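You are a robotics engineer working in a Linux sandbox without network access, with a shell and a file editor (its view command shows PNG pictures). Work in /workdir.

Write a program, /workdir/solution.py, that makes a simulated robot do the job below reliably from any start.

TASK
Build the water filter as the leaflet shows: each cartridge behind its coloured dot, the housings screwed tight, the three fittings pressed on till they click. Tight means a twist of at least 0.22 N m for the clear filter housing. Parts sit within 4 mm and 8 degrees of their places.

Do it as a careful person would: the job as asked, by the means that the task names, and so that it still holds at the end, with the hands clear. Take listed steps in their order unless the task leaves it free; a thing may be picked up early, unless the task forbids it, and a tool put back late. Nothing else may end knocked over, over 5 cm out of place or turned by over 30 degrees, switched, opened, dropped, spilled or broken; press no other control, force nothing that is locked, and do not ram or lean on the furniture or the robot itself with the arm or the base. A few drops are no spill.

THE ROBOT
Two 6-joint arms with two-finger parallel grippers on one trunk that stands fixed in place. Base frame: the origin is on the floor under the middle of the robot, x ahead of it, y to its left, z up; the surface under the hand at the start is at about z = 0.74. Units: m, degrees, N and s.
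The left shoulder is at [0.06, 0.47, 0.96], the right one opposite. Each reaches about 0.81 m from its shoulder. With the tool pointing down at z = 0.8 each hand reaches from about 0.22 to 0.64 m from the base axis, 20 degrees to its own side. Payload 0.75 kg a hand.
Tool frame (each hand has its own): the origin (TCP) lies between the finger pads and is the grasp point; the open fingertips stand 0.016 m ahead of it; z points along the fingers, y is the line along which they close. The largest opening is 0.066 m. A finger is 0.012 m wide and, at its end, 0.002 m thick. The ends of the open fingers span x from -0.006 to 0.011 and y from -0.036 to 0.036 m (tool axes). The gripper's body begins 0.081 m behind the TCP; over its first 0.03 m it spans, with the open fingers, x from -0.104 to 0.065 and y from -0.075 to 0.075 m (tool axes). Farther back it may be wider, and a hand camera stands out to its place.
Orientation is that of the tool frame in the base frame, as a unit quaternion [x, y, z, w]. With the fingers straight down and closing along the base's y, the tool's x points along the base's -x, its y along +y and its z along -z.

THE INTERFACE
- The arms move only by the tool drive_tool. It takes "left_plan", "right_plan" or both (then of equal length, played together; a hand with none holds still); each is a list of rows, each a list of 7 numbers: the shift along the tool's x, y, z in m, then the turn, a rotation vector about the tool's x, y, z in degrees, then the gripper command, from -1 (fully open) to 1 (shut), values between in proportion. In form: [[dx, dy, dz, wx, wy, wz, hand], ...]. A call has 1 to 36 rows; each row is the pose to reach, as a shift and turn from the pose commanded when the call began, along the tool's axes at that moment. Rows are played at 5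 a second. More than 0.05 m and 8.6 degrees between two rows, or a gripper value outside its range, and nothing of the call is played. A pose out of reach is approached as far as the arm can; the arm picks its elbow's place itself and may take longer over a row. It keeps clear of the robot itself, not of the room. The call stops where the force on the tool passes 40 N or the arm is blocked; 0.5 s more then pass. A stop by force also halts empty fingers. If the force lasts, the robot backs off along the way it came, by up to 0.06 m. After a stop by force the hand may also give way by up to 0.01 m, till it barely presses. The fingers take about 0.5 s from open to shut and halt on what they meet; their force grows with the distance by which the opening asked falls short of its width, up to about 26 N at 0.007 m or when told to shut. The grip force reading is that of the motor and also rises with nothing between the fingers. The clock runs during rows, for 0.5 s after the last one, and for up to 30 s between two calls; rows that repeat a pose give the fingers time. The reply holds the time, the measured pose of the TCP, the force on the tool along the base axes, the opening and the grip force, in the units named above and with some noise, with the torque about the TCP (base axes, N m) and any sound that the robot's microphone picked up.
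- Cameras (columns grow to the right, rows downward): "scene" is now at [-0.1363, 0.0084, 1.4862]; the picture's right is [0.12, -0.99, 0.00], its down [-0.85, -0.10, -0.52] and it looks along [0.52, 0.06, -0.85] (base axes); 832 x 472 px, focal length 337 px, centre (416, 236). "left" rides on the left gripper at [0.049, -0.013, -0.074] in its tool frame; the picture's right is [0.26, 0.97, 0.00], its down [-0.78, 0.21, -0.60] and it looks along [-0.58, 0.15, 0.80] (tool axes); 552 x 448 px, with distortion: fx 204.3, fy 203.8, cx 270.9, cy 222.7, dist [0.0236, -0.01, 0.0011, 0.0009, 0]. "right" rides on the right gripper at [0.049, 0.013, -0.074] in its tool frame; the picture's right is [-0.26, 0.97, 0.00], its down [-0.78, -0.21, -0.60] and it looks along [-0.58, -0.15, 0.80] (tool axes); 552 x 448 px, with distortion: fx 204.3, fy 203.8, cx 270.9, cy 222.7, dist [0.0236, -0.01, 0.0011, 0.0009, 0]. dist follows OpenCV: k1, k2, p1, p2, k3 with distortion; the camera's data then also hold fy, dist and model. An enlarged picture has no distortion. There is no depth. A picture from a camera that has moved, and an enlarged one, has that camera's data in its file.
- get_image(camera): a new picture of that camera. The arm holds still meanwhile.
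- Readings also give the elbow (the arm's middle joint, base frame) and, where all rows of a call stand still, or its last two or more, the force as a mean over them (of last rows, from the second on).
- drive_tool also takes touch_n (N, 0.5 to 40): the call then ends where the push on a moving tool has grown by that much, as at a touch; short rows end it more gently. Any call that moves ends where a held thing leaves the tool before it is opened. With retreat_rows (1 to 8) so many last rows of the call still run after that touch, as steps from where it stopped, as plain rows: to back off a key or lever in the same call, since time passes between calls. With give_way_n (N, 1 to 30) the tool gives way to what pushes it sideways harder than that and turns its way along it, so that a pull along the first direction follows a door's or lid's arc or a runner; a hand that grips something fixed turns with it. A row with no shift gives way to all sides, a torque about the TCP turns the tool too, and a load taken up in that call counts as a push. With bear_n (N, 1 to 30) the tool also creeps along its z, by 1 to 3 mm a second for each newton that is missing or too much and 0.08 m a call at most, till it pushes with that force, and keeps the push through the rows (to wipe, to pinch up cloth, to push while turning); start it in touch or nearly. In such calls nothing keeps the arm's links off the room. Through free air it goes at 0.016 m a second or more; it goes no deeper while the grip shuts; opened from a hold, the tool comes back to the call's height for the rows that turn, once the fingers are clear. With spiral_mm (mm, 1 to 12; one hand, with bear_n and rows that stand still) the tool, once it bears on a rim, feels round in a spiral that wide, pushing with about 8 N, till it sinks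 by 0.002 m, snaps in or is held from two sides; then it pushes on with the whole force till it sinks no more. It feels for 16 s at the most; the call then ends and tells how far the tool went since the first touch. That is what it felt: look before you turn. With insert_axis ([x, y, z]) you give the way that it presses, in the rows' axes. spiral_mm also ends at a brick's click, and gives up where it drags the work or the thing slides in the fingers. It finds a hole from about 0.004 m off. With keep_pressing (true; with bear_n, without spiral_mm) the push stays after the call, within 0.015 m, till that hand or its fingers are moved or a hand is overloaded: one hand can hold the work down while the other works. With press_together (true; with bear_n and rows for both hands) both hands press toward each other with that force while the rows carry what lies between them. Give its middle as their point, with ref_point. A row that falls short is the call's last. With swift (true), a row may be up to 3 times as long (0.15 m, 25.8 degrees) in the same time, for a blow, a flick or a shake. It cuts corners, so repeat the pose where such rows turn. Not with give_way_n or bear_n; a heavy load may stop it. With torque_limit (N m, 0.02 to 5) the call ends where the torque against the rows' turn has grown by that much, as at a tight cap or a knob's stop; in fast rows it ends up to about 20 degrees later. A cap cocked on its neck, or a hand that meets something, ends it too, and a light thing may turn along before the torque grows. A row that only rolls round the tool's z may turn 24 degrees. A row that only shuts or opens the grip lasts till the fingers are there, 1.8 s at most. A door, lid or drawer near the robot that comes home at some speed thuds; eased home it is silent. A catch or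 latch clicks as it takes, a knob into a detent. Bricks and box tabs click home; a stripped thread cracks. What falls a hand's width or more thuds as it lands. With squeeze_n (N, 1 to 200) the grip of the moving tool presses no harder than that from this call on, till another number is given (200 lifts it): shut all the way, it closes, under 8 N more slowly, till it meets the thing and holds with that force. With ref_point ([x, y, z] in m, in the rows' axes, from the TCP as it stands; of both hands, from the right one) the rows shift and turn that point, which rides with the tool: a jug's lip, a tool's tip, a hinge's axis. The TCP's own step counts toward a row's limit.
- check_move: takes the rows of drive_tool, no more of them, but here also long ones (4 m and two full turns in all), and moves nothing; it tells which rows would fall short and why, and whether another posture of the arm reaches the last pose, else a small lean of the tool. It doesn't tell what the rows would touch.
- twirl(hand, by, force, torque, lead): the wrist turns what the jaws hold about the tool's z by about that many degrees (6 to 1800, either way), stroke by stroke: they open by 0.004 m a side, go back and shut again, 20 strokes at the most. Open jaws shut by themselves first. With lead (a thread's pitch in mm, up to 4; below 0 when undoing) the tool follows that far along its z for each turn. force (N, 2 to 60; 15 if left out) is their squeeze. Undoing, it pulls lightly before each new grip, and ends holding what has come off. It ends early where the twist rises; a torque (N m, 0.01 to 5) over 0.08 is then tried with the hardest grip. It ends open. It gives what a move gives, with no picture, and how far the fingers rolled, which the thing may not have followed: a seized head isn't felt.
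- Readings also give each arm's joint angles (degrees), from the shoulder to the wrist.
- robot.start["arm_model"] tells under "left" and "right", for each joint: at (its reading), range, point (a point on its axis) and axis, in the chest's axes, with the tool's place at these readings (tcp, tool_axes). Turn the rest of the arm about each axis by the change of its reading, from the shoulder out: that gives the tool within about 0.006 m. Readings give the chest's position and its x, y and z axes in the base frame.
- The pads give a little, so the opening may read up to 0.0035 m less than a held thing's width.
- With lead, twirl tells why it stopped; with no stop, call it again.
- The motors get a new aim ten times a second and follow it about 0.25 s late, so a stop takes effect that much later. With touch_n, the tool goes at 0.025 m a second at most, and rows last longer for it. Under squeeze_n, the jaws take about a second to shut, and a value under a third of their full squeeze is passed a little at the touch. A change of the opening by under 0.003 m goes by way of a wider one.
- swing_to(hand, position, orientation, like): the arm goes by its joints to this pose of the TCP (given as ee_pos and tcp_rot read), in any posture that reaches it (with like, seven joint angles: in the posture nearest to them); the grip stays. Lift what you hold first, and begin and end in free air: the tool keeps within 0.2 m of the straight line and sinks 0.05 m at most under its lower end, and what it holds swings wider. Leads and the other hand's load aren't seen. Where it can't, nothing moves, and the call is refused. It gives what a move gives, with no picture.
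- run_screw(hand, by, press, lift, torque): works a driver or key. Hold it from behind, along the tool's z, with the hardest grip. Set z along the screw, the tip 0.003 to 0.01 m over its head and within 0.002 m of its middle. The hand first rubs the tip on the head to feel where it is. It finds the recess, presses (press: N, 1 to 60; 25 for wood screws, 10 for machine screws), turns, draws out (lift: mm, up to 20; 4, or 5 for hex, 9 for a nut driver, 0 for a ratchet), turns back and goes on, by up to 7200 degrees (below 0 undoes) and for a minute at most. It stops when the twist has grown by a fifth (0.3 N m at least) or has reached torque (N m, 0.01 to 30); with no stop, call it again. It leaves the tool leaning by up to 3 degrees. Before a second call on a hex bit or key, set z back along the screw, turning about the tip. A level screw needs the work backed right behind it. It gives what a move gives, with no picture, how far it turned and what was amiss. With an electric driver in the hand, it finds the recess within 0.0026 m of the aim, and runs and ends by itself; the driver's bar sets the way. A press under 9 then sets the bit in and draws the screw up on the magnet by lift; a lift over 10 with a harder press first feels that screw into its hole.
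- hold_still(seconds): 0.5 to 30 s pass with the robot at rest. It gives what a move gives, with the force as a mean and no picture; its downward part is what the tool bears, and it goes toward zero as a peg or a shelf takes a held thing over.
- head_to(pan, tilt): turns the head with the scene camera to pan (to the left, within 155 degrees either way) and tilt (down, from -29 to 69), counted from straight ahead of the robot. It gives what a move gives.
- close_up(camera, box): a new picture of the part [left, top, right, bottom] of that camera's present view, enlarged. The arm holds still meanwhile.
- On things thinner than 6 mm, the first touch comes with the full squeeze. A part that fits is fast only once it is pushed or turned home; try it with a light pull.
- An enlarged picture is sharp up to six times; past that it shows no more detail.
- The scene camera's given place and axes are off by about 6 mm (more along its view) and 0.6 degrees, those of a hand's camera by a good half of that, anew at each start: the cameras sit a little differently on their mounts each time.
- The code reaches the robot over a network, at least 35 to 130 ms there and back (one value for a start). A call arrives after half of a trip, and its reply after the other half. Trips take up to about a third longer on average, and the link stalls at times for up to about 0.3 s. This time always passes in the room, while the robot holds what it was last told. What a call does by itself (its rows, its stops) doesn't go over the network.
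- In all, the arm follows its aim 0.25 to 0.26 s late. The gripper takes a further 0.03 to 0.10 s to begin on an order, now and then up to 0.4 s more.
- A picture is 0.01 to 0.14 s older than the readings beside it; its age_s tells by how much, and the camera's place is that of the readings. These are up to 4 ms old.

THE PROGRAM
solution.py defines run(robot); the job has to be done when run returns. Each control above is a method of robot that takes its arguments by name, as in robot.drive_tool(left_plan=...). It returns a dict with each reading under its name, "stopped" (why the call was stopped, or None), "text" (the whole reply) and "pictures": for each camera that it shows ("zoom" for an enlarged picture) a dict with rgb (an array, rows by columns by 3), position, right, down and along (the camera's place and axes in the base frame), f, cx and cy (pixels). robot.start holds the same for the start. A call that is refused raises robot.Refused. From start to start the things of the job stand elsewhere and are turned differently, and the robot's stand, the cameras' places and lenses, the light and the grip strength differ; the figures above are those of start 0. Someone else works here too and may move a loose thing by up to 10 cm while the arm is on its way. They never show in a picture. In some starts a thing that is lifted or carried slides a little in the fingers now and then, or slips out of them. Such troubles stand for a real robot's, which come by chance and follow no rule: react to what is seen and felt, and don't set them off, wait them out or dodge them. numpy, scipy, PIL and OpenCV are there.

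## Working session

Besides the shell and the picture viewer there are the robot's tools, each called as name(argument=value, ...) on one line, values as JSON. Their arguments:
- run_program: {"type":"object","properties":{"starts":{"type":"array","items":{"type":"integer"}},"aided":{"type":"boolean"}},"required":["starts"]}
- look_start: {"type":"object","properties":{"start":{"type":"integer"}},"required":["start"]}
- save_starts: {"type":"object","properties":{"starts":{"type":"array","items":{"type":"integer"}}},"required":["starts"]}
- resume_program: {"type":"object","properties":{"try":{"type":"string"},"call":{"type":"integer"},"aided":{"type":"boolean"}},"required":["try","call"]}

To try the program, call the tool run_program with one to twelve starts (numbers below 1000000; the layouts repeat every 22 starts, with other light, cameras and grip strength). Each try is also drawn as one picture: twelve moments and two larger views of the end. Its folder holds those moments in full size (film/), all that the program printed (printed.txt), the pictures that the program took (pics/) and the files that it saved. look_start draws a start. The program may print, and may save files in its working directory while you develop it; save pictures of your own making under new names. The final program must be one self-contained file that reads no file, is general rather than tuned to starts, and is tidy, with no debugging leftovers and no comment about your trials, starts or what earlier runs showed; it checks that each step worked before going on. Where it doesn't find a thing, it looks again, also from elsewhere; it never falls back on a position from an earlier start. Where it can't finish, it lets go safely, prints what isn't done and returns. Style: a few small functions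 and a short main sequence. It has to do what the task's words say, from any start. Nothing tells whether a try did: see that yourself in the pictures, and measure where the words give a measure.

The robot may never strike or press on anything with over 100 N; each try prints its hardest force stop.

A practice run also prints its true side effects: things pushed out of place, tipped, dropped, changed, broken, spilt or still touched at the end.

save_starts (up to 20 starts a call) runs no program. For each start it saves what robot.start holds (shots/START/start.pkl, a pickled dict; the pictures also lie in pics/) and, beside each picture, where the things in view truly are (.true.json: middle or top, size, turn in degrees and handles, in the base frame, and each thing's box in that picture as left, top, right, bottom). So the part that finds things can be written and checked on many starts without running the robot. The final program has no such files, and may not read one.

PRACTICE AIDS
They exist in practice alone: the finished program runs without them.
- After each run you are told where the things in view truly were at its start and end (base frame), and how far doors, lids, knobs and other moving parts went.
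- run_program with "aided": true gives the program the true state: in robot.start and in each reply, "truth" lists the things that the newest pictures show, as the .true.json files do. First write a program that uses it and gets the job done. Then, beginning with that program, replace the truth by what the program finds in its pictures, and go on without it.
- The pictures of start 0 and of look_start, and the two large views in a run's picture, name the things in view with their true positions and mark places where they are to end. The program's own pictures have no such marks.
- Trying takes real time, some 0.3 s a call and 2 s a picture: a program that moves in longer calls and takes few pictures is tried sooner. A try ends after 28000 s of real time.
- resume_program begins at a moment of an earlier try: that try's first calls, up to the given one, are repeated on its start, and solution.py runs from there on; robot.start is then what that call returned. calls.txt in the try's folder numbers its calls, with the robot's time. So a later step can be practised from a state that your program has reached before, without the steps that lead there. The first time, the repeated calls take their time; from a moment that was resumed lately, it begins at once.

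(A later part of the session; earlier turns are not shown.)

```bash
cd /workdir; cat src/*.py
```

```text
"""Builds the water filter of the leaflet: rings, cartridges, end pieces, housings, fittings."""
from collections import namedtuple

import cv2
import numpy as np
from numpy.linalg import inv, norm
from scipy.ndimage import gaussian_filter1d
from scipy.spatial.transform import Rotation

Fit = namedtuple("Fit", "pose unknowns covariance quality merit")
FAINT = 12.0
EDGE_NOISE = 1.5

# ---------------------------------------------------------------- geometry

def frame(position=(0, 0, 0), rotvec=(0, 0, 0)):
    T = np.eye(4)
    T[:3, :3] = cv2.Rodrigues(np.array(rotvec, float))[0]
    T[:3, 3] = position
    return T


def rotvec(T):
    return Rotation.from_matrix(T[:3, :3]).as_rotvec()


def apply(T, points):
    return np.asarray(points, float) @ T[:3, :3].T + T[:3, 3]


def shifted(T, shift):
    return frame(shift) @ T


def moved(T, twist, centre):
    """T after a shift twist[:3] and a turn twist[3:] about the point centre."""
    return frame(centre + twist[:3], twist[3:]) @ frame(-centre) @ T


def difference(A, B):
    """The shift and the turn about B's origin that take B to A."""
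    return np.r_[A[:3, 3] - B[:3, 3], rotvec(A @ inv(B))]


def unit(v):
    return v / (norm(v, axis=-1, keepdims=True) + 1e-12)


def hidden_by(points, eye, cylinders):
    """Which points lie behind upright cylinders (x, y, radius, bottom, top), seen from eye."""
    hidden = np.zeros(len(points), bool)
    ray = eye - points
    for x, y, radius, bottom, top in cylinders:
        q = points[:, :2] - (x, y)
        a, b = (ray[:, :2] ** 2).sum(1) + 1e-12, (q * ray[:, :2]).sum(1)
        root = np.sqrt(np.maximum(b * b - a * ((q ** 2).sum(1) - radius ** 2), 0))
        span = np.sort((np.array([[bottom], [top]]) - points[:, 2]) / (ray[:, 2] + 1e-12), axis=0)
        hidden |= np.maximum(np.maximum((-b - root) / a, span[0]), 1e-3) < np.minimum((root - b) / a, span[1])
    return hidden

# ---------------------------------------------------------------- edge models
# An edge model is an array with one row for each point: its place (3), its tangent (3),
# a direction that leads out of the surface there (3), and the contrast expected across it.

ANY, LIGHT, DARK, RED, BLUE, GREEN, BRASS, PALE = range(8)
CONTRAST = np.array([[0, 0, 0], [.33, .33, .33], [-.33, -.33, -.33], [1, -1, 0], [-1, 0, 1],
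                     [-1, 1, 0], [0, 0, -.8], [-.7, 0, 1]], np.float32)


def line_edges(a, b, outward, contrast, step):
    a, b = np.array(a, float), np.array(b, float)
    count = max(int(norm(b - a) / step), 1)
    points = a + (b - a) * (np.arange(count)[:, None] + 0.5) / count
    return np.c_[points, np.tile(np.r_[unit(b - a), outward, contrast], (count, 1))]


def turned_edges(profile, eye, step, at=(0, 0)):
    """The outline of a turned shape. The profile runs from the top down in rows of radius and
    height (mm), contrast as an outline and contrast as an inner crease (None: not looked for)."""
    r, z = np.array([row[:2] for row in profile]).T / 1000
    eye = eye - (*at, 0)
    bearing, distance = np.arctan2(eye[1], eye[0]), np.hypot(*eye[:2])
    count = max(int(2 * np.pi * r.max() / step), 12)
    angle = bearing + np.arange(count) * 2 * np.pi / count
    radial, around = [np.c_[np.cos(a), np.sin(a), 0 * a] for a in (angle, angle + np.pi / 2)]
    out, up = -np.diff(z), np.diff(r)
    facing = out[:, None] * (radial @ eye - r[:-1, None]) + (up * (eye[2] - z[:-1]))[:, None] > 0
    facing = np.vstack([np.full(count, eye[2] > z[0]), facing, np.full(count, eye[2] < z[-1])])
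    edges = [np.zeros((0, 10))]
    for k, (_, _, outline, crease) in enumerate(profile):
        for seen, contrast in ((facing[k] != facing[k + 1], outline), (facing[k] & facing[k + 1], crease)):
            if contrast is not None:
                edges.append(np.c_[radial * r[k] + (0, 0, z[k]), around, radial, np.full(count, contrast)][seen])
        if k + 1 < len(r) and out[k] > step / 2 and outline is not None:
            cosine = (r[k] - up[k] * (eye[2] - z[k]) / out[k]) / distance
            for a in (bearing + np.arccos(cosine) * np.array([1, -1]) if abs(cosine) < 1 else ()):
                u = np.array([np.cos(a), np.sin(a), 0])
                edges.append(line_edges(u * r[k] + (0, 0, z[k]), u * r[k + 1] + (0, 0, z[k + 1]), u, outline, step))
    return np.vstack(edges) + np.r_[at, np.zeros(8)]


def base_edges(eye, step):
    edges = [turned_edges(shape, eye, step, at) for at in BOSSES for shape in (BOSS, PEG)]
    edges += [turned_edges(STUB, eye, step * 0.6, at) for at in STUBS.values()]
    for axis, side in ((0, 1), (0, -1), (1, 1), (1, -1)):
        outward, along = side * np.eye(3)[axis], np.eye(3)[1 - axis] * (SLAB[1 - axis] - 0.006)
        beyond = eye @ outward - SLAB[axis]
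        if beyond < 0:
            over_bevel = eye[2] - SLAB[2] > -beyond
            middle = outward * (SLAB[axis] - BEVEL * (not over_bevel)) + (0, 0, SLAB[2] - BEVEL * over_bevel)
            edges.append(line_edges(middle - along, middle + along, outward, LIGHT, step * 1.5))
    edges = np.vstack(edges)
    solid = [(*at, *size) for at in BOSSES for size in ((0.0212, 0.028, 0.0427), (0.0048, 0.043, 0.054))]
    return edges[~hidden_by(edges[:, :3], eye, solid)]


def finger_edges(width):
    edges = []
    for side in (1, -1):
        near, far, root, near_back, shoulder = (FINGER + (0, width / 2, 0)) * (1, side, 1)
        edges += [line_edges(near, far, (0, -side, 0), DARK, 0.001),
                  line_edges(far, (far + root) / 2, (0, -side, 0), DARK, 0.0015),
                  line_edges(near_back, shoulder, (0, side, 0), DARK, 0.002)]
    return np.vstack(edges)

# The filter base, in its own frame: x to the back, y to the left, z up from the table.
SLAB, BEVEL = (0.060, 0.125, 0.028), 0.0034
BOSSES = [(0.022, 0.083), (0.022, 0.0), (0.022, -0.083)]
STUBS = {"elbow": (-0.042, 0.1), "knob": (-0.042, -0.04), "spout": (-0.042, -0.1)}
BOSS = [(21.7, 43, LIGHT, LIGHT), (23, 41.3, None, None), (23, 39, DARK, None), (22.8, 28, None, None)]
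PEG = [(4.4, 55, LIGHT, LIGHT), (5.8, 53.6, None, None), (5.8, 52, DARK, None), (5.8, 43, DARK, None)]
STUB = [(3.2, 40, BRASS, None), (4.4, 38.8, BRASS, None), (4.4, 28, BRASS, None)]
FINGER = np.array([[8.15, 0, 16], [-1.6, 0, 16], [-20.35, 5.4, -35], [8.15, 2.16, 16], [14.5, 15.3, -15]]) / 1000
FINGER_HULL = np.array([[9, -1, 17], [-2.5, -1, 17], [9, 3.5, 17], [-2.5, 3.5, 17], [-30, 6, -60], [27, 6, -60],
                        [16, 17, -15], [26, 40, -50], [-26, 40, -50]]) / 1000

# ---------------------------------------------------------------- pictures

def camera_pose(data):
    axes = np.array([data["right"], data["down"], data["along"]]).T
    return frame(data["position"], Rotation.from_matrix(axes).as_rotvec())


class Picture:
    """An undistorted picture, its camera's pose, and a mask of the pixels that may be used."""

    def __init__(self, data, pose):
        self.rgb, self.pose = data["rgb"].astype(np.float32), pose
        self.focal, self.centre = data["f"], np.array([data["cx"], data["cy"]])
        self.usable = np.zeros(self.rgb.shape[:2], np.uint8)
        self.usable[4:-4, 4:-4] = 1
        self.slopes = {}

    def project(self, points):
        local = apply(inv(self.pose), points)
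        return local[..., :2] / np.maximum(local[..., 2:], 0.005) * self.focal + self.centre

    def hide(self, points):
        hull = cv2.convexHull(self.project(points).clip(-3000, 3000).astype(np.int32))
        cv2.fillConvexPoly(self.usable, hull, 0)

    def slope(self, contrast, blur):
        """The gradient of the colour that marks this contrast, as the height of a step."""
        if (contrast, blur) not in self.slopes:
            grey = cv2.GaussianBlur(self.rgb @ CONTRAST[contrast or LIGHT], (0, 0), blur)
            both = np.dstack([cv2.Sobel(grey, -1, 1, 0), cv2.Sobel(grey, -1, 0, 1)])
            self.slopes[contrast, blur] = both * (-0.3 * blur) * self.usable[..., None]
        return self.slopes[contrast, blur]

    def agreement(self, pixels, normals, contrasts, blur):
        """How well the picture shows an edge at each pixel (hypotheses by points), from 0 to 1."""
        result = np.zeros(pixels.shape[:2], np.float32)
        normals = np.broadcast_to(normals, pixels.shape)
        for contrast in np.unique(contrasts):
            these = contrasts == contrast
            g, n = sample(self.slope(contrast, blur), pixels[:, these]), normals[:, these]
            across = g[..., 0] * n[..., 0] + g[..., 1] * n[..., 1]
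            across = (np.abs(across) if contrast == ANY else across) - np.abs(g[..., 0] * n[..., 1] - g[..., 1] * n[..., 0])
            result[:, these] = across.clip(0) / (across.clip(0) + FAINT)
        return result

    def nearest_edges(self, pixels, normals, contrasts, reach):
        """For each point the way along its normal to the likeliest edge, and that edge's strength."""
        way = np.arange(-reach - 3, reach + 3.1, 0.5)
        lines = pixels[:, None] + way[:, None] * normals[:, None]
        colours = sum(sample(self.rgb, lines + k * normals[:, None, ::-1] * (1, -1)) for k in (-2, 0, 2)) / 3
        change = -gaussian_filter1d(colours, 2.0, axis=1, order=1) * 6
        height = np.where(contrasts[:, None] == ANY, norm(change, axis=2) * 0.6,
                          np.einsum("nkc,nc->nk", change, CONTRAST[contrasts]))[:, 5:-5]
        peak = (height[:, 1:-1] >= height[:, :-2]) & (height[:, 1:-1] > height[:, 2:]) & (height[:, 1:-1] > 0)
        merit = peak * np.sqrt(height[:, 1:-1].clip(0)) * np.exp(-(way[6:-6] / reach) ** 2)
        best = merit.argmax(1)
        a, b, c = [height[np.arange(len(best)), best + k] for k in range(3)]
        found = merit.max(1) > 0
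        return (way[6:-6][best] + 0.25 * (a - c) / np.minimum(a - 2 * b + c, -1e-6)) * found, found * b / (abs(b) + FAINT)


def sample(image, pixels):
    pixels = pixels.astype(np.float32)
    return np.concatenate([cv2.remap(image, part, None, cv2.INTER_LINEAR)
                           for part in np.array_split(pixels, len(pixels) // 30000 + 1)])


def linearise(picture, model, pose, spread, centre):
    """A model's usable edge points in the picture, and how they move with each unknown."""
    edges = model(apply(inv(pose), picture.pose[:3, 3]), pose)
    points = apply(pose, edges[:, :3])
    keep = sample(picture.usable, picture.project(points)[None])[0] > 0 if len(points) else []
    edges, points = edges[keep], points[keep]
    pixels = picture.project(points)
    tangent, outward = [picture.project(points + 1e-4 * edges[:, k:k + 3] @ pose[:3, :3].T) - pixels for k in (3, 6)]
    normals = unit(tangent)[:, ::-1] * (1, -1)
    normals *= np.where((normals * outward).sum(1) < 0, -1, 1)[:, None]
    shifts = spread[:3].T[:, None] + np.cross(spread[3:].T[:, None], points - centre)
    return pixels, normals, edges[:, 9].astype(int), (picture.project(points + 1e-3 * shifts) - pixels) * 1e3


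def search(picture, pixels, normals, contrasts, motion):
    """A few likely values of the unknowns, found by trying many, from blurred to sharp."""
    random, size = np.random.default_rng(0), len(motion)
    stiffness = np.einsum("anc,bnc->ab", motion, motion) / len(pixels)
    trials = random.normal(size=(4000, size)) * 1.2
    widest = np.sqrt(np.linalg.eigvalsh(stiffness)[-1])
    for blur in [b for b in (8, 4, 2) if b < widest / 2.5] + [1.2]:
        step = np.linalg.cholesky(inv(stiffness / (1.2 * blur) ** 2 + 2 * np.eye(size)))
        for _ in range(2):
            places = pixels + np.tensordot(trials, motion, 1)
            merit = picture.agreement(places, normals, contrasts, blur).mean(1) - 0.004 * (trials ** 2).sum(1)
            best, left = [], trials[np.argsort(-merit)[:400]]
            while len(left) and len(best) < 12:
                best.append(left[0])
                left = left[(((left - left[0]) @ stiffness) * (left - left[0])).sum(1) > (0.8 * blur) ** 2]
            trials = np.vstack([best, np.repeat(best, 60, 0) + random.normal(size=(60 * len(best), size)) @ step.T * 0.6])
    return best[:4]


def fit(picture, model, pose, spread, centre=None):
    """Fit an edge model whose pose may be off by twists of spread @ (unit normal unknowns)."""
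    centre = pose[:3, 3] if centre is None else centre
    size = spread.shape[1]
    start = linearise(picture, model, pose, spread, centre)
    best = Fit(pose, np.zeros(size), np.eye(size), 0.0, -np.inf)
    if len(start[0]) < 15:
        return best
    for x in search(picture, *[a[::len(start[0]) // 250 + 1] for a in start[:3]], start[3][:, ::len(start[0]) // 250 + 1]):
        for reach in (5, 4, 3, 2, 2):
            twist = spread @ x
            pixels, normals, contrasts, motion = linearise(picture, model, moved(pose, twist, centre), spread, centre + twist[:3])
            if len(pixels) < 15:
                break
            offset, strength = picture.nearest_edges(pixels, normals, contrasts, reach)
            slope, step = np.einsum("knc,nc->nk", motion, normals), np.zeros(size)
            for _ in range(4):
                weight = strength / (1 + ((offset - slope @ step) / (reach / 3)) ** 2) ** 2
                information = slope.T @ (slope * weight[:, None]) / EDGE_NOISE ** 2 + np.eye(size)
                step = np.linalg.solve(information, slope.T @ (weight * offset) / EDGE_NOISE ** 2 - x)
            x = x + step
        else:
            merit = weight.sum() / max(len(weight), len(start[0])) - 0.004 * x @ x
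            if merit > best.merit:
                best = Fit(moved(pose, spread @ x, centre), x, inv(information), weight.mean(), merit)
    return best
```

```bash
cd /workdir; cat dev/xlib.py dev/kin0.py dev/e4.py dev/lib.py dev/data.py dev/m.py dev/err2.py; sed -n 45,80p runs/008_start7/printed.txt
```

```text
import numpy as np, pickle, cv2
from scipy.spatial.transform import Rotation as Rot
LOG=[]
def pose(r,h):
    T=np.eye(4); T[:3,:3]=Rot.from_quat(r[h+'_tcp_rot']).as_matrix(); T[:3,3]=r[h+'_ee_pos']; return T
def tool(p,az,tilt):
    T=np.eye(4); T[:3,:3]=(Rot.from_euler('z',az,degrees=True)*Rot.from_euler('y',180-tilt,degrees=True)).as_matrix(); T[:3,3]=p; return T
class X:
    def __init__(s,robot):
        s.robot=robot; s.r=robot.start; s.grip={'left':-1,'right':-1}; s.n=0; s.keep('start',{},s.r)
    def keep(s,name,kw,r):
        d={k:v for k,v in r.items() if k!='pictures'}
        d['pics']={k:{a:b for a,b in v.items() if a!='rgb'} for k,v in r.get('pictures',{}).items()}
        d['call']=name; d['kw']=kw; d['n']=s.n; LOG.append(d)
    def call(s,name,**kw):
        r=getattr(s.robot,name)(**kw); s.n+=1; s.keep(name,kw,r)
        if 'left_ee_pos' in r: s.r=r
        return r
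    def save(s): pickle.dump(LOG,open('log.pkl','wb'))
    def pose(s,h): return pose(s.r,h)
    def rel(s,h,dp,dw,step=0.03,astep=6,hold=0,**kw):
        n=int(max(1,np.ceil(max(np.linalg.norm(dp)/step,np.linalg.norm(dw)/astep))))
        rows=[[*map(float,np.array(dp)*i/n),*map(float,np.array(dw)*i/n),s.grip[h]] for i in range(1,n+1)]
        rows+=rows[-1:]*hold
        return s.call('drive_tool',**{h+'_plan':rows},**kw)
    def go(s,h,T,it=1,**kw):
        for i in range(it):
            D=np.linalg.inv(s.pose(h))@T
            r=s.rel(h,D[:3,3],Rot.from_matrix(D[:3,:3]).as_rotvec(degrees=True),**kw)
        return r
    def shift(s,h,d,**kw):
        return s.rel(h,s.pose(h)[:3,:3].T@np.array(d,float),np.zeros(3),**kw)
    def err(s,h,T):
        P=s.pose(h); return np.round((P[:3,3]-T[:3,3])*1000,1),np.round(Rot.from_matrix(P[:3,:3]@T[:3,:3].T).as_rotvec(degrees=True),2)
    def setgrip(s,h,g,**kw):
        s.grip[h]=g; return s.call('drive_tool',**{h+'_plan':[[0,0,0,0,0,0,g]]},**kw)
    def brief(s,h,tag=''):
        r=s.r; extra=[l for l in r['text'].split('\n') if not l.startswith(('clock','left_','right_','chest','head pan','left joints','right joints'))]
        print(tag,'#%d t%.1f'%(s.n,r['clock']),r[h+'_ee_pos'],'F',r[h+'_force'],'M',r[h+'_moment'],'w',r[h+'_gripper_width'],r[h+'_grip_force'],r['stopped'],extra)
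    def truth(s,name):
        t=s.call('get_image',camera='scene')['truth']
        return [x for x in t if name in x['name']]
def zoom_at(x,cam,p,rad):
    """close-up round a world point"""
    r=x.r; c0=x.robot.start['pictures'][cam]
    C=np.eye(4); C[:3,:3]=np.array([c0['right'],c0['down'],c0['along']]).T; C[:3,3]=c0['position']
    if cam!='scene': C=x.pose(cam)@np.linalg.inv(pose(x.robot.start,cam))@C
    q=(np.linalg.inv(C)@np.r_[p,1])[:3]; u=q[:2]/q[2]*c0['f']+[c0['cx'],c0['cy']]; H,W=c0['rgb'].shape[:2]
    h=min(max(rad/q[2]*c0['f'],H/12),H/2); w=h*W/H
    u=np.clip(u,[w,h],[W-w,H-h])
    return x.call('close_up',camera=cam,box=[int(v) for v in (u[0]-w,u[1]-h,u[0]+w,u[1]+h)])
import numpy as np, pickle
from scipy.spatial.transform import Rotation as Rot
np.set_printoptions(precision=2,suppress=True,linewidth=170)
J=[0,1,3,4,5,6]
def pose(r,h):
    T=np.eye(4); T[:3,:3]=Rot.from_quat(r[h+'_tcp_rot']).as_matrix(); T[:3,3]=r[h+'_ee_pos']; return T
class Kin:
    def __init__(s,start,h):
        m=start['arm_model'][h]; s.q0=np.radians(np.array(m['at'])[J]); s.p=np.array(m['point'])[J]+start['chest position']; s.a=np.array(m['axis'])[J]; s.a/=np.linalg.norm(s.a,axis=1)[:,None]
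        s.T0=np.eye(4); s.T0[:3,:3]=Rot.from_matrix(np.array(m['tool_axes']).T).as_matrix(); s.T0[:3,3]=np.array(m['tcp'])+start['chest position']
    def fk(s,q):
        T=np.eye(4); ax=[];pt=[]
        for a,p,d in zip(s.a,s.p,q-s.q0):
            ax.append(T[:3,:3]@a); pt.append(T[:3,:3]@p+T[:3,3])
            M=np.eye(4); M[:3,:3]=Rot.from_rotvec(a*d).as_matrix(); M[:3,3]=p-M[:3,:3]@p; T=T@M
        T=T@s.T0; ax=np.array(ax)
        return T,np.vstack([np.cross(ax,T[:3,3]-np.array(pt)).T,ax.T])
    def ik(s,T,q):
        q=q.copy()
        for i in range(20):
            F,Jm=s.fk(q); e=np.r_[T[:3,3]-F[:3,3],Rot.from_matrix(T[:3,:3]@F[:3,:3].T).as_rotvec()]
            q+=np.linalg.solve(Jm.T@Jm+1e-7*np.eye(6),Jm.T@e)
            if np.abs(e).max()<1e-6: break
        return q
def row(r):
    T=np.eye(4); T[:3,:3]=Rot.from_rotvec(r[3:6],degrees=True).as_matrix(); T[:3,3]=r[:3]; return T
def run(robot):
    x=X(robot); h='right'; K=Kin(robot.start,h)
    try:
        x.go('left',tool([0.28,0.38,1.05],-20,0))
        T=tool([0.45,-0.05,0.93],45,30)
        r=x.call('swing_to',hand=h,position=list(T[:3,3]),orientation=list(Rot.from_matrix(T[:3,:3]).as_quat())); x.brief(h,'swing'); print(x.err(h,T))
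        qm=lambda: K.ik(x.pose(h),np.radians(np.array(x.r[h+'_joint angles'])[J]))
        q0=K.ik(T,qm()); C=T
        for i in range(3): x.call('hold_still',seconds=1); print('hold',np.degrees(q0-qm()))
        for a in list(np.arange(.25,2.1,.25))+[2,2]+list(np.arange(1.75,-2.6,-.25))+[-2.5,-2.5]+list(np.arange(-2.25,1.1,.25)):
            q=q0+np.radians(a); T2=K.fk(q)[0]; Dm=np.linalg.inv(C)@T2; C=T2
            x.rel(h,Dm[:3,3],Rot.from_matrix(Dm[:3,:3]).as_rotvec(degrees=True)); print(a,np.degrees(qm()-q0),np.degrees(q-qm()),x.r[h+'_force'])
        # stiffness on the table
        x.setgrip(h,1)
        x.go(h,tool([0.38,-0.17,0.99],45,10)); x.go(h,tool([0.385,-0.17,0.78],45,0),it=2)
        for i in range(12): x.shift(h,[0,0,-0.005]); x.brief(h,'press')
        x.shift(h,[0,0,0.1])
        # push the base from its right end
        x.go(h,tool([0.42,-0.13,0.92],0,0)); x.go(h,tool([0.41,-0.145,0.775],0,0),it=2)
        for i in range(14): x.shift(h,[0,0.008,0]); x.brief(h,'push')
        x.shift(h,[0,0,0.1])
    finally: x.save()
import glob,sys,pickle,json,os,time
sys.path.insert(0,'/workdir/dev')
exec(''.join(open(f).read() for f in sorted(glob.glob('/workdir/src/*.py'))))
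from PIL import Image
import data as D
from kin0 import Kin,J as JJ
np.set_printoptions(precision=2,suppress=True,linewidth=170)
def draw(pic,model,pose,name,sc=1.5):
    px,n,c,_=linearise(pic,model,pose,np.eye(6)[:,:1],pose[:3,3]); im=pic.rgb.copy(); im[pic.usable==0]*=0.7; im[pic.usable==0,2]+=40
    im=cv2.resize(im.clip(0,255).astype(np.uint8),None,fx=sc,fy=sc,interpolation=cv2.INTER_CUBIC)
    if len(px):
      o,s=pic.nearest_edges(px,n,c,2)
      for p,oo,ss in zip(px,o,s): cv2.circle(im,tuple(((p+.5)*sc).astype(int)),1,(0,220,0) if abs(oo)<1 and ss>.3 else (255,0,255),-1)
    if name: Image.fromarray(im).save(name)
    return im
def undist(c):
    if 'dist' not in c: return c
    K=np.array([[c['f'],0,c['cx']],[0,c['fy'],c['cy']],[0,0,1]]); K2=K.copy(); K2[1,1]=c['f']
    return dict(c,rgb=cv2.undistort(c['rgb'],K,np.array(c['dist'],float),None,K2))
import sys,glob,os; sys.path.insert(0,'dev')
from vis1 import *
from kin0 import *
def pics(run):
    """yield (camera, picture, last reading) of a run with log.pkl"""
    L=pickle.load(open(run+'/log.pkl','rb')); fs=[f for f in sorted(glob.glob(run+'/pics/*.png')) if not os.path.basename(f).startswith('000')]; r=L[0]; k=0
    for d in L[1:]:
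        if 'left_ee_pos' in d: r=d
        for name in d['pics']:
            c=load(fs[k]); c['file']=fs[k]; k+=1; yield d['kw']['camera'],name,c,r,L[0]
import sys,glob
from PIL import Image, ImageDraw
# montage: out cols scale files...
out,cols,sc=sys.argv[1],int(sys.argv[2]),float(sys.argv[3]); fs=sys.argv[4:]
ims=[Image.open(f).convert('RGB') for f in fs]
ims=[i.resize((int(i.width*sc),int(i.height*sc)),Image.LANCZOS) if sc!=1 else i for i in ims]
w=max(i.width for i in ims);h=max(i.height for i in ims)
W=Image.new('RGB',(w*cols,h*((len(ims)+cols-1)//cols)))
for j,i in enumerate(ims):
    W.paste(i,((j%cols)*w,(j//cols)*h)); ImageDraw.Draw(W).text(((j%cols)*w+3,(j//cols)*h+2),fs[j].split('/')[-1][:-4],fill=(255,255,0))
W.save(out)
exec(open('dev/lib.py').read())
O=pickle.load(open('dev/err.pkl','rb'))
def build(K,q,R,mode,h):
    T,Jm=K.fk(q); cols=[Jm[:,j]*np.radians(2) for j in range(6)]; p=R[:3,3]
    def rot(a,c=p): return np.r_[np.cross(a,p-c),a]
    cols+=[np.r_[np.eye(3)[i],0,0,0]*.001 for i in range(3)]+[rot(np.array([0,0,.005]),np.array([.5,0,.74]))]
    if 'world' in mode: cols+=[np.r_[np.eye(3)[i],0,0,0]*.005 for i in range(3)]
    if 'tool' in mode: cols+=[np.r_[R[:3,i],0,0,0]*.003 for i in range(3)]+[rot(R[:3,i]*.01) for i in range(3)]
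    if 'cam' in mode: cols+=[np.r_[R[:3,i],0,0,0]*.0005 for i in range(3)]+[rot(R[:3,i]*.005) for i in range(3)]
    if 'grav' in mode:
        com=T[:3,3]-T[:3,2]*.11
        for j in (1,2,3,4): 
            v=Jm[:3,j]+np.cross(Jm[3:,j],com-T[:3,3]); cols.append(Jm[:,j]*v[2]*[0,.03,.05,.3,.3][j])
    if 'scale' in mode: cols+=[Jm[:,j]*(q[j]-[.8,.5,1.4,0,.8,0][j])*.01 for j in range(6)]
    return np.array(cols).T
for mode in ([],['cam'],['cam','world'],['cam','grav'],['cam','world','grav'],['tool','world','grav'],['cam','grav','scale']):
  allr=[]
  for key in sorted({(o[0],o[1]) for o in O}):
    os_=[o for o in O if (o[0],o[1])==key]; h=key[1]; K=Kin(os_[0][6],h); A=[];y=[];W=[]
    for st,h,R,Tt,f,r,s in os_:
        q=K.ik(R,np.radians(np.array(r[h+'_joint angles'])[JJ])); S=np.diag([.006]*3+[.045]*3)
        A.append(build(K,q,R,mode,h)); y.append(difference(Tt,R)); W.append(inv(S@f[2]@S+np.diag([.0004]*3+[.002]*3)**2))
    def solve(idx):
        H=np.eye(A[0].shape[1])+sum(A[i].T@W[i]@A[i] for i in idx); return np.linalg.solve(H,sum(A[i].T@W[i]@y[i] for i in idx))
    n=len(A); res=np.array([y[i]-A[i]@solve([k for k in range(n) if k!=i]) for i in range(n)])*([1000]*3+[57.3]*3); allr.append(res)
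    if mode==['cam','grav']: x=solve(range(n)); print(key,x[:6]*2,x[-4:],np.sqrt((res**2).mean(0)))
  r=np.vstack(allr); print(mode,'rms',np.sqrt((r**2).mean(0)),'max',abs(r).max(0))
0.0 [-0.15  0.06  0.58  0.06 -0.2  -0.29] [ 0.15 -0.06 -0.58 -0.06  0.2   0.29] [-1.3, 0.0, 0.6]
0.25 [ 0.13  0.4   0.61  0.23  0.22 -0.18] [ 0.12 -0.15 -0.36  0.02  0.03  0.43] [0.3, -0.7, 0.4]
0.5 [0.36 0.73 0.84 0.28 0.52 0.01] [ 0.14 -0.23 -0.34  0.22 -0.02  0.49] [-0.3, -0.9, 0.6]
0.75 [0.65 0.86 1.26 0.46 0.57 0.77] [ 0.1  -0.11 -0.51  0.29  0.18 -0.02] [0.4, 0.0, 1.6]
1.0 [0.94 1.09 1.54 0.92 0.73 0.84] [ 0.06 -0.09 -0.54  0.08  0.27  0.16] [0.1, -1.0, 1.2]
press #54 t52.8 [0.3858, -0.1722, 0.7747] F [-2.1, -2.0, 1.1] M [-0.02, 0.04, -0.01] w 0.0 19.2 None []
press #55 t53.6 [0.386, -0.1718, 0.7713] F [-1.9, -0.8, 0.8] M [-0.05, 0.03, 0.03] w 0.0 18.9 None []
press #56 t54.4 [0.386, -0.1708, 0.7694] F [-3.0, -3.4, 5.0] M [-0.09, -0.36, -0.15] w 0.0 19.4 None []
press #57 t55.2 [0.3878, -0.1688, 0.7691] F [-5.9, -4.3, 12.5] M [-0.16, -1.14, -0.32] w 0.0 19.5 None []
press #58 t56.0 [0.391, -0.1649, 0.7693] F [-6.9, -5.0, 20.0] M [-0.25, -1.67, -0.45] w 0.0 19.3 None []
press #59 t56.8 [0.3883, -0.1661, 0.7563] F [-0.7, -1.4, 11.6] M [0.02, 0.04, -0.02] w 0.0 19.2 None []
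press #60 t57.6 [0.3883, -0.1661, 0.7562] F [-5.2, -4.3, 15.6] M [-0.09, 0.01, -0.03] w 0.0 19.3 None []
press #61 t58.4 [0.3885, -0.166, 0.7561] F [-7.8, -8.0, 27.0] M [-0.16, 0.17, -0.01] w 0.0 19.8 None []
press #62 t59.5 [0.3905, -0.1678, 0.7563] F [-0.4, -1.0, 0.5] M [0.02, -0.06, 0.03] w 0.0 0.0 stopped in row 1 (right hand): the force on the tool passed its limit at 43 N (the readings are from after the stop); the commanded pose is now the measured one ['stops so far: 1, the hardest at 43 N', 'stopped in row 1 (right hand): the force on the tool passed its limit at 43 N (the readings are from after the stop); the commanded pose is now the measured one']
press #63 t60.3 [0.3904, -0.1667, 0.7564] F [-2.3, -4.9, 8.5] M [-0.09, 0.09, 0.03] w 0.0 0.0 None ['stops so far: 1, the hardest at 43 N']
press #64 t61.1 [0.3905, -0.1666, 0.7562] F [-7.5, -6.9, 18.5] M [-0.12, 0.12, 0.02] w 0.0 0.1 None ['stops so far: 1, the hardest at 43 N']
press #65 t62.0 [0.3906, -0.1666, 0.7561] F [-10.6, -11.3, 25.2] M [-0.16, 0.18, 0.01] w 0.0 0.0 None ['stops so far: 1, the hardest at 43 N']
push #70 t69.0 [0.4163, -0.1368, 0.7912] F [-7.5, -5.8, 30.4] M [-1.52, -0.74, -0.34] w 0.0 0.1 None ['stops so far: 1, the hardest at 43 N']
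push #71 t69.8 [0.4183, -0.1339, 0.7914] F [-9.2, -8.7, 34.0] M [-1.92, -0.83, -0.53] w 0.0 0.0 None ['stops so far: 1, the hardest at 43 N']
push #72 t70.7 [0.4209, -0.1275, 0.7932] F [-7.4, -7.6, 33.6] M [-1.92, -0.68, -0.46] w 0.0 0.1 None ['stops so far: 1, the hardest at 43 N']
push #73 t71.5 [0.419, -0.1145, 0.7952] F [-6.0, -5.5, 33.6] M [-2.19, -0.54, -0.33] w 0.0 0.1 None ['stops so far: 1, the hardest at 43 N']
push #74 t72.3 [0.4124, -0.0975, 0.7953] F [-5.6, -3.5, 33.4] M [-2.26, -0.6, -0.27] w 0.0006 1.6 None ['stops so far: 1, the hardest at 43 N']
push #75 t73.1 [0.4128, -0.0967, 0.7953] F [-10.9, -10.4, 36.3] M [-1.32, -0.11, -0.08] w 0.0017 4.5 None ['stops so far: 1, the hardest at 43 N']
push #76 t74.0 [0.4128, -0.0957, 0.7956] F [1.2, 0.2, 6.6] M [-0.29, 0.11, -0.05] w 0.0031 0.9 stopped in row 1 (right hand): the force on the tool passed its limit at 42 N (the readings are from after the stop); the commanded pose is now the measured one ['stops so far: 2, the hardest at 43 N', 'stopped in row 1 (right hand): the force on the tool passed its limit at 42 N (the readings are from after the stop); the commanded pose is now the measured one']
push #77 t75.3 [0.4126, -0.0877, 0.7993] F [-3.4, -2.7, 0.6] M [0.05, -0.06, 0.06] w 0.0001 19.6 None ['stops so far: 2, the hardest at 43 N']
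push #78 t76.1 [0.4124, -0.0802, 0.7991] F [-1.9, -2.9, 0.6] M [0.03, -0.09, 0.02] w 0.0001 20.1 None ['stops so far: 2, the hardest at 43 N']
push #79 t76.9 [0.413, -0.0732, 0.7986] F [-3.1, -2.8, 0.2] M [0.04, -0.09, 0.0] w 0.0001 19.5 None ['stops so far: 2, the hardest at 43 N']
push #80 t77.7 [0.4123, -0.0648, 0.7988] F [-3.4, -3.4, 0.3] M [0.0, -0.04, 0.01] w 0.0001 19.6 None ['stops so far: 2, the hardest at 43 N']
push #81 t78.5 [0.4134, -0.0572, 0.7992] F [-3.1, -2.7, 0.5] M [0.04, -0.04, 0.0] w 0.0001 20.0 None ['stops so far: 2, the hardest at 43 N']
push #82 t79.3 [0.4143, -0.0496, 0.7983] F [-3.5, -3.2, 1.6] M [0.05, -0.04, 0.0] w 0.0001 19.9 None ['stops so far: 2, the hardest at 43 N']
push #83 t80.1 [0.4133, -0.0409, 0.7987] F [-4.2, -3.4, 0.1] M [0.04, -0.02, 0.03] w 0.0001 20.1 None ['stops so far: 2, the hardest at 43 N']
```

View /workdir/start0/pics/000_scene.png

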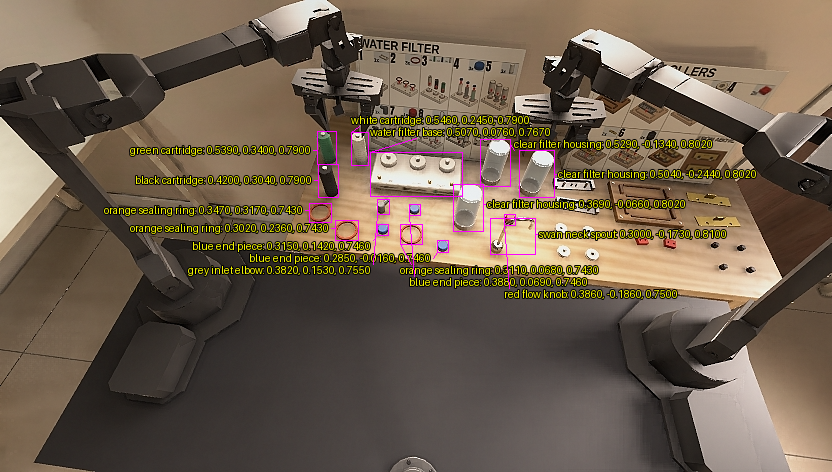

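```bash
cd /workdir; ls runs/001_start0/pics runs/003_start0/pics runs/006_start0/pics runs/004_start1/pics | grep -v json | tr '\n' ' '; cat shots/0/pics/000_scene.true.json 2>/dev/null | head -c 3000; ls shots/0 shots/0/pics; tail -30 runs/008_start7/printed.txt | cut -c1-300
```

```text
runs/001_start0/pics: 000_left.png 000_right.png 000_scene.png 003_scene.png 004_zoom.png 005_zoom.png 006_zoom.png 007_zoom.png 008_zoom.png 009_zoom.png  runs/003_start0/pics: 000_left.png 000_right.png 000_scene.png 003_zoom.png 004_zoom.png 005_zoom.png 006_zoom.png 007_zoom.png 008_zoom.png 009_zoom.png 010_zoom.png  runs/004_start1/pics: 000_left.png 000_right.png 000_scene.png  runs/006_start0/pics: 000_left.png 000_right.png 000_scene.png 006_zoom.png 016_zoom.png 023_zoom.png 027_zoom.png 044_zoom.png 051_zoom.png 055_zoom.png 072_zoom.png 080_zoom.png 083_zoom.png 101_zoom.png 108_zoom.png 111_zoom.png 129_zoom.png 136_zoom.png 139_zoom.png 155_zoom.png 162_zoom.png 165_zoom.png {"time_s": 0.0, "things": [{"name": "water filter base", "centre": [0.507, 0.076, 0.767], "size": [0.25, 0.12, 0.055], "yaw": -89.0, "tilt": 0, "foot_top_z": [0.74, 0.795], "box": [370, 152, 462, 196]}, {"name": "orange sealing ring", "centre": [0.347, 0.317, 0.743], "size": [0.058, 0.058, 0.006], "yaw": 85.0, "tilt": 0, "foot_top_z": [0.74, 0.746], "box": [309, 203, 331, 222]}, {"name": "white cartridge", "centre": [0.546, 0.245, 0.79], "size": [0.035, 0.035, 0.101], "yaw": 0.0, "tilt": 0, "foot_top_z": [0.74, 0.841], "box": [351, 132, 368, 165]}, {"name": "blue end piece", "centre": [0.315, 0.142, 0.746], "size": [0.028, 0.028, 0.012], "yaw": 149.0, "tilt": 0, "foot_top_z": [0.74, 0.752], "box": [377, 224, 388, 235]}, {"name": "orange sealing ring", "centre": [0.302, 0.236, 0.743], "size": [0.058,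 0.058, 0.006], "yaw": 93.0, "tilt": 0, "foot_top_z": [0.74, 0.746], "box": [335, 220, 358, 240]}, {"name": "black cartridge", "centre": [0.42, 0.304, 0.79], "size": [0.035, 0.035, 0.101], "yaw": 93.0, "tilt": 0, "foot_top_z": [0.74, 0.841], "box": [318, 164, 338, 197]}, {"name": "blue end piece", "centre": [0.285, -0.016, 0.746], "size": [0.028, 0.028, 0.012], "yaw": 125.0, "tilt": 0, "foot_top_z": [0.74, 0.752], "box": [437, 240, 448, 252]}, {"name": "orange sealing ring", "centre": [0.311, 0.068, 0.743], "size": [0.058, 0.058, 0.006], "yaw": 18.0, "tilt": 0, "foot_top_z": [0.74, 0.746], "box": [400, 224, 422, 244]}, {"name": "green cartridge", "centre": [0.539, 0.34, 0.79], "size": [0.035, 0.035, 0.101], "yaw": 69.0, "tilt": 0, "foot_top_z": [0.74, 0.841], "box": [317, 131, 336, 164]}, {"name": "blue end piece", "centre": [0.388, 0.069, 0.746], "size": [0.028, 0.028, 0.012], "yaw": 65.0, "tilt": 0, "foot_top_z": [0.74, 0.752], "box": [409, 204, 420, 215]}, {"name": "clear filter housing", "centre": [0.529, -0.134, 0.802], "size": [0.057, 0.057, 0.125], "yaw": -172.0, "tilt": 0, "foot_top_z": [0.74, 0.865], "box": [480, 139, 510, 186]}, {"name": "clear filter housing", "centre": [0.504, -0.244, 0.802], "size": [0.057, 0.057, 0.125], "yaw": 126.0, "tilt": 0, "foot_top_z": [0.74, 0.865], "box": [519, 150, 554, 197]}, {"name": "clear filter housing", "centre": [0.369, -0.066, 0.802], "size": [0.057, 0.057, 0.125], "yaw": 66.0, "tilt": 0, "foot_top_z": [0.74, 0.865], "box": [453, 184, 483, 231]}, {"name": "grey inlet elbow", "centre": [0.382, 0.153, 0.755], "size": [0.036, 0.021, 0.03], "yaw": 144.0, "tilt": 0, "foot_top_z": [0.74, 0.77], "box": [377, 199, 389, 214]}, {"name": "red flow knob", "centre": [0.386, -0.186, 0.75], "size": [0.025, 0.025, 0.02], "yaw": -17.0, "tilt":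 0, "foot_top_z": [0.74, 0.76], "box": [504, 214, 515, 225]}, {"name": "swan neck spout", "centre": [0.3, -0.173, 0.81], "size": [0.075, 0.03, 0.14], "yaw": -85.0, "tilt": 0, "foot_top_z": [0.74, 0.88], "box": [490, 218, 535, 254]}]}shots/0:
pics
start.pkl

shots/0/pics:
000_left.json
000_left.png
000_left.true.json
000_right.json
000_right.png
000_right.true.json
000_scene.json
000_scene.png
000_scene.true.json
0.25 [ 0.13  0.4   0.61  0.23  0.22 -0.18] [ 0.12 -0.15 -0.36  0.02  0.03  0.43] [0.3, -0.7, 0.4]
0.5 [0.36 0.73 0.84 0.28 0.52 0.01] [ 0.14 -0.23 -0.34  0.22 -0.02  0.49] [-0.3, -0.9, 0.6]
0.75 [0.65 0.86 1.26 0.46 0.57 0.77] [ 0.1  -0.11 -0.51  0.29  0.18 -0.02] [0.4, 0.0, 1.6]
1.0 [0.94 1.09 1.54 0.92 0.73 0.84] [ 0.06 -0.09 -0.54  0.08  0.27  0.16] [0.1, -1.0, 1.2]
press #54 t52.8 [0.3858, -0.1722, 0.7747] F [-2.1, -2.0, 1.1] M [-0.02, 0.04, -0.01] w 0.0 19.2 None []
press #55 t53.6 [0.386, -0.1718, 0.7713] F [-1.9, -0.8, 0.8] M [-0.05, 0.03, 0.03] w 0.0 18.9 None []
press #56 t54.4 [0.386, -0.1708, 0.7694] F [-3.0, -3.4, 5.0] M [-0.09, -0.36, -0.15] w 0.0 19.4 None []
press #57 t55.2 [0.3878, -0.1688, 0.7691] F [-5.9, -4.3, 12.5] M [-0.16, -1.14, -0.32] w 0.0 19.5 None []
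press #58 t56.0 [0.391, -0.1649, 0.7693] F [-6.9, -5.0, 20.0] M [-0.25, -1.67, -0.45] w 0.0 19.3 None []
press #59 t56.8 [0.3883, -0.1661, 0.7563] F [-0.7, -1.4, 11.6] M [0.02, 0.04, -0.02] w 0.0 19.2 None []
press #60 t57.6 [0.3883, -0.1661, 0.7562] F [-5.2, -4.3, 15.6] M [-0.09, 0.01, -0.03] w 0.0 19.3 None []
press #61 t58.4 [0.3885, -0.166, 0.7561] F [-7.8, -8.0, 27.0] M [-0.16, 0.17, -0.01] w 0.0 19.8 None []
press #62 t59.5 [0.3905, -0.1678, 0.7563] F [-0.4, -1.0, 0.5] M [0.02, -0.06, 0.03] w 0.0 0.0 stopped in row 1 (right hand): the force on the tool passed its limit at 43 N (the readings are from after the stop); the commanded pose is now the measured one ['stops so far: 1, the hardest at 43 N', 'sto
press #63 t60.3 [0.3904, -0.1667, 0.7564] F [-2.3, -4.9, 8.5] M [-0.09, 0.09, 0.03] w 0.0 0.0 None ['stops so far: 1, the hardest at 43 N']
press #64 t61.1 [0.3905, -0.1666, 0.7562] F [-7.5, -6.9, 18.5] M [-0.12, 0.12, 0.02] w 0.0 0.1 None ['stops so far: 1, the hardest at 43 N']
press #65 t62.0 [0.3906, -0.1666, 0.7561] F [-10.6, -11.3, 25.2] M [-0.16, 0.18, 0.01] w 0.0 0.0 None ['stops so far: 1, the hardest at 43 N']
push #70 t69.0 [0.4163, -0.1368, 0.7912] F [-7.5, -5.8, 30.4] M [-1.52, -0.74, -0.34] w 0.0 0.1 None ['stops so far: 1, the hardest at 43 N']
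push #71 t69.8 [0.4183, -0.1339, 0.7914] F [-9.2, -8.7, 34.0] M [-1.92, -0.83, -0.53] w 0.0 0.0 None ['stops so far: 1, the hardest at 43 N']
push #72 t70.7 [0.4209, -0.1275, 0.7932] F [-7.4, -7.6, 33.6] M [-1.92, -0.68, -0.46] w 0.0 0.1 None ['stops so far: 1, the hardest at 43 N']
push #73 t71.5 [0.419, -0.1145, 0.7952] F [-6.0, -5.5, 33.6] M [-2.19, -0.54, -0.33] w 0.0 0.1 None ['stops so far: 1, the hardest at 43 N']
push #74 t72.3 [0.4124, -0.0975, 0.7953] F [-5.6, -3.5, 33.4] M [-2.26, -0.6, -0.27] w 0.0006 1.6 None ['stops so far: 1, the hardest at 43 N']
push #75 t73.1 [0.4128, -0.0967, 0.7953] F [-10.9, -10.4, 36.3] M [-1.32, -0.11, -0.08] w 0.0017 4.5 None ['stops so far: 1, the hardest at 43 N']
push #76 t74.0 [0.4128, -0.0957, 0.7956] F [1.2, 0.2, 6.6] M [-0.29, 0.11, -0.05] w 0.0031 0.9 stopped in row 1 (right hand): the force on the tool passed its limit at 42 N (the readings are from after the stop); the commanded pose is now the measured one ['stops so far: 2, the hardest at 43 N', 'st
push #77 t75.3 [0.4126, -0.0877, 0.7993] F [-3.4, -2.7, 0.6] M [0.05, -0.06, 0.06] w 0.0001 19.6 None ['stops so far: 2, the hardest at 43 N']
push #78 t76.1 [0.4124, -0.0802, 0.7991] F [-1.9, -2.9, 0.6] M [0.03, -0.09, 0.02] w 0.0001 20.1 None ['stops so far: 2, the hardest at 43 N']
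push #79 t76.9 [0.413, -0.0732, 0.7986] F [-3.1, -2.8, 0.2] M [0.04, -0.09, 0.0] w 0.0001 19.5 None ['stops so far: 2, the hardest at 43 N']
push #80 t77.7 [0.4123, -0.0648, 0.7988] F [-3.4, -3.4, 0.3] M [0.0, -0.04, 0.01] w 0.0001 19.6 None ['stops so far: 2, the hardest at 43 N']
push #81 t78.5 [0.4134, -0.0572, 0.7992] F [-3.1, -2.7, 0.5] M [0.04, -0.04, 0.0] w 0.0001 20.0 None ['stops so far: 2, the hardest at 43 N']
push #82 t79.3 [0.4143, -0.0496, 0.7983] F [-3.5, -3.2, 1.6] M [0.05, -0.04, 0.0] w 0.0001 19.9 None ['stops so far: 2, the hardest at 43 N']
push #83 t80.1 [0.4133, -0.0409, 0.7987] F [-4.2, -3.4, 0.1] M [0.04, -0.02, 0.03] w 0.0001 20.1 None ['stops so far: 2, the hardest at 43 N']
```

```bash
cd /workdir; python3 dev/m.py /tmp/m.png 3 0.75 runs/003_start0/pics/00[3-9]_zoom.png runs/003_start0/pics/010_zoom.png; python3 dev/m.py /tmp/m2.png 4 0.7 runs/006_start0/pics/*_zoom.png
```

```text
(no output)
```

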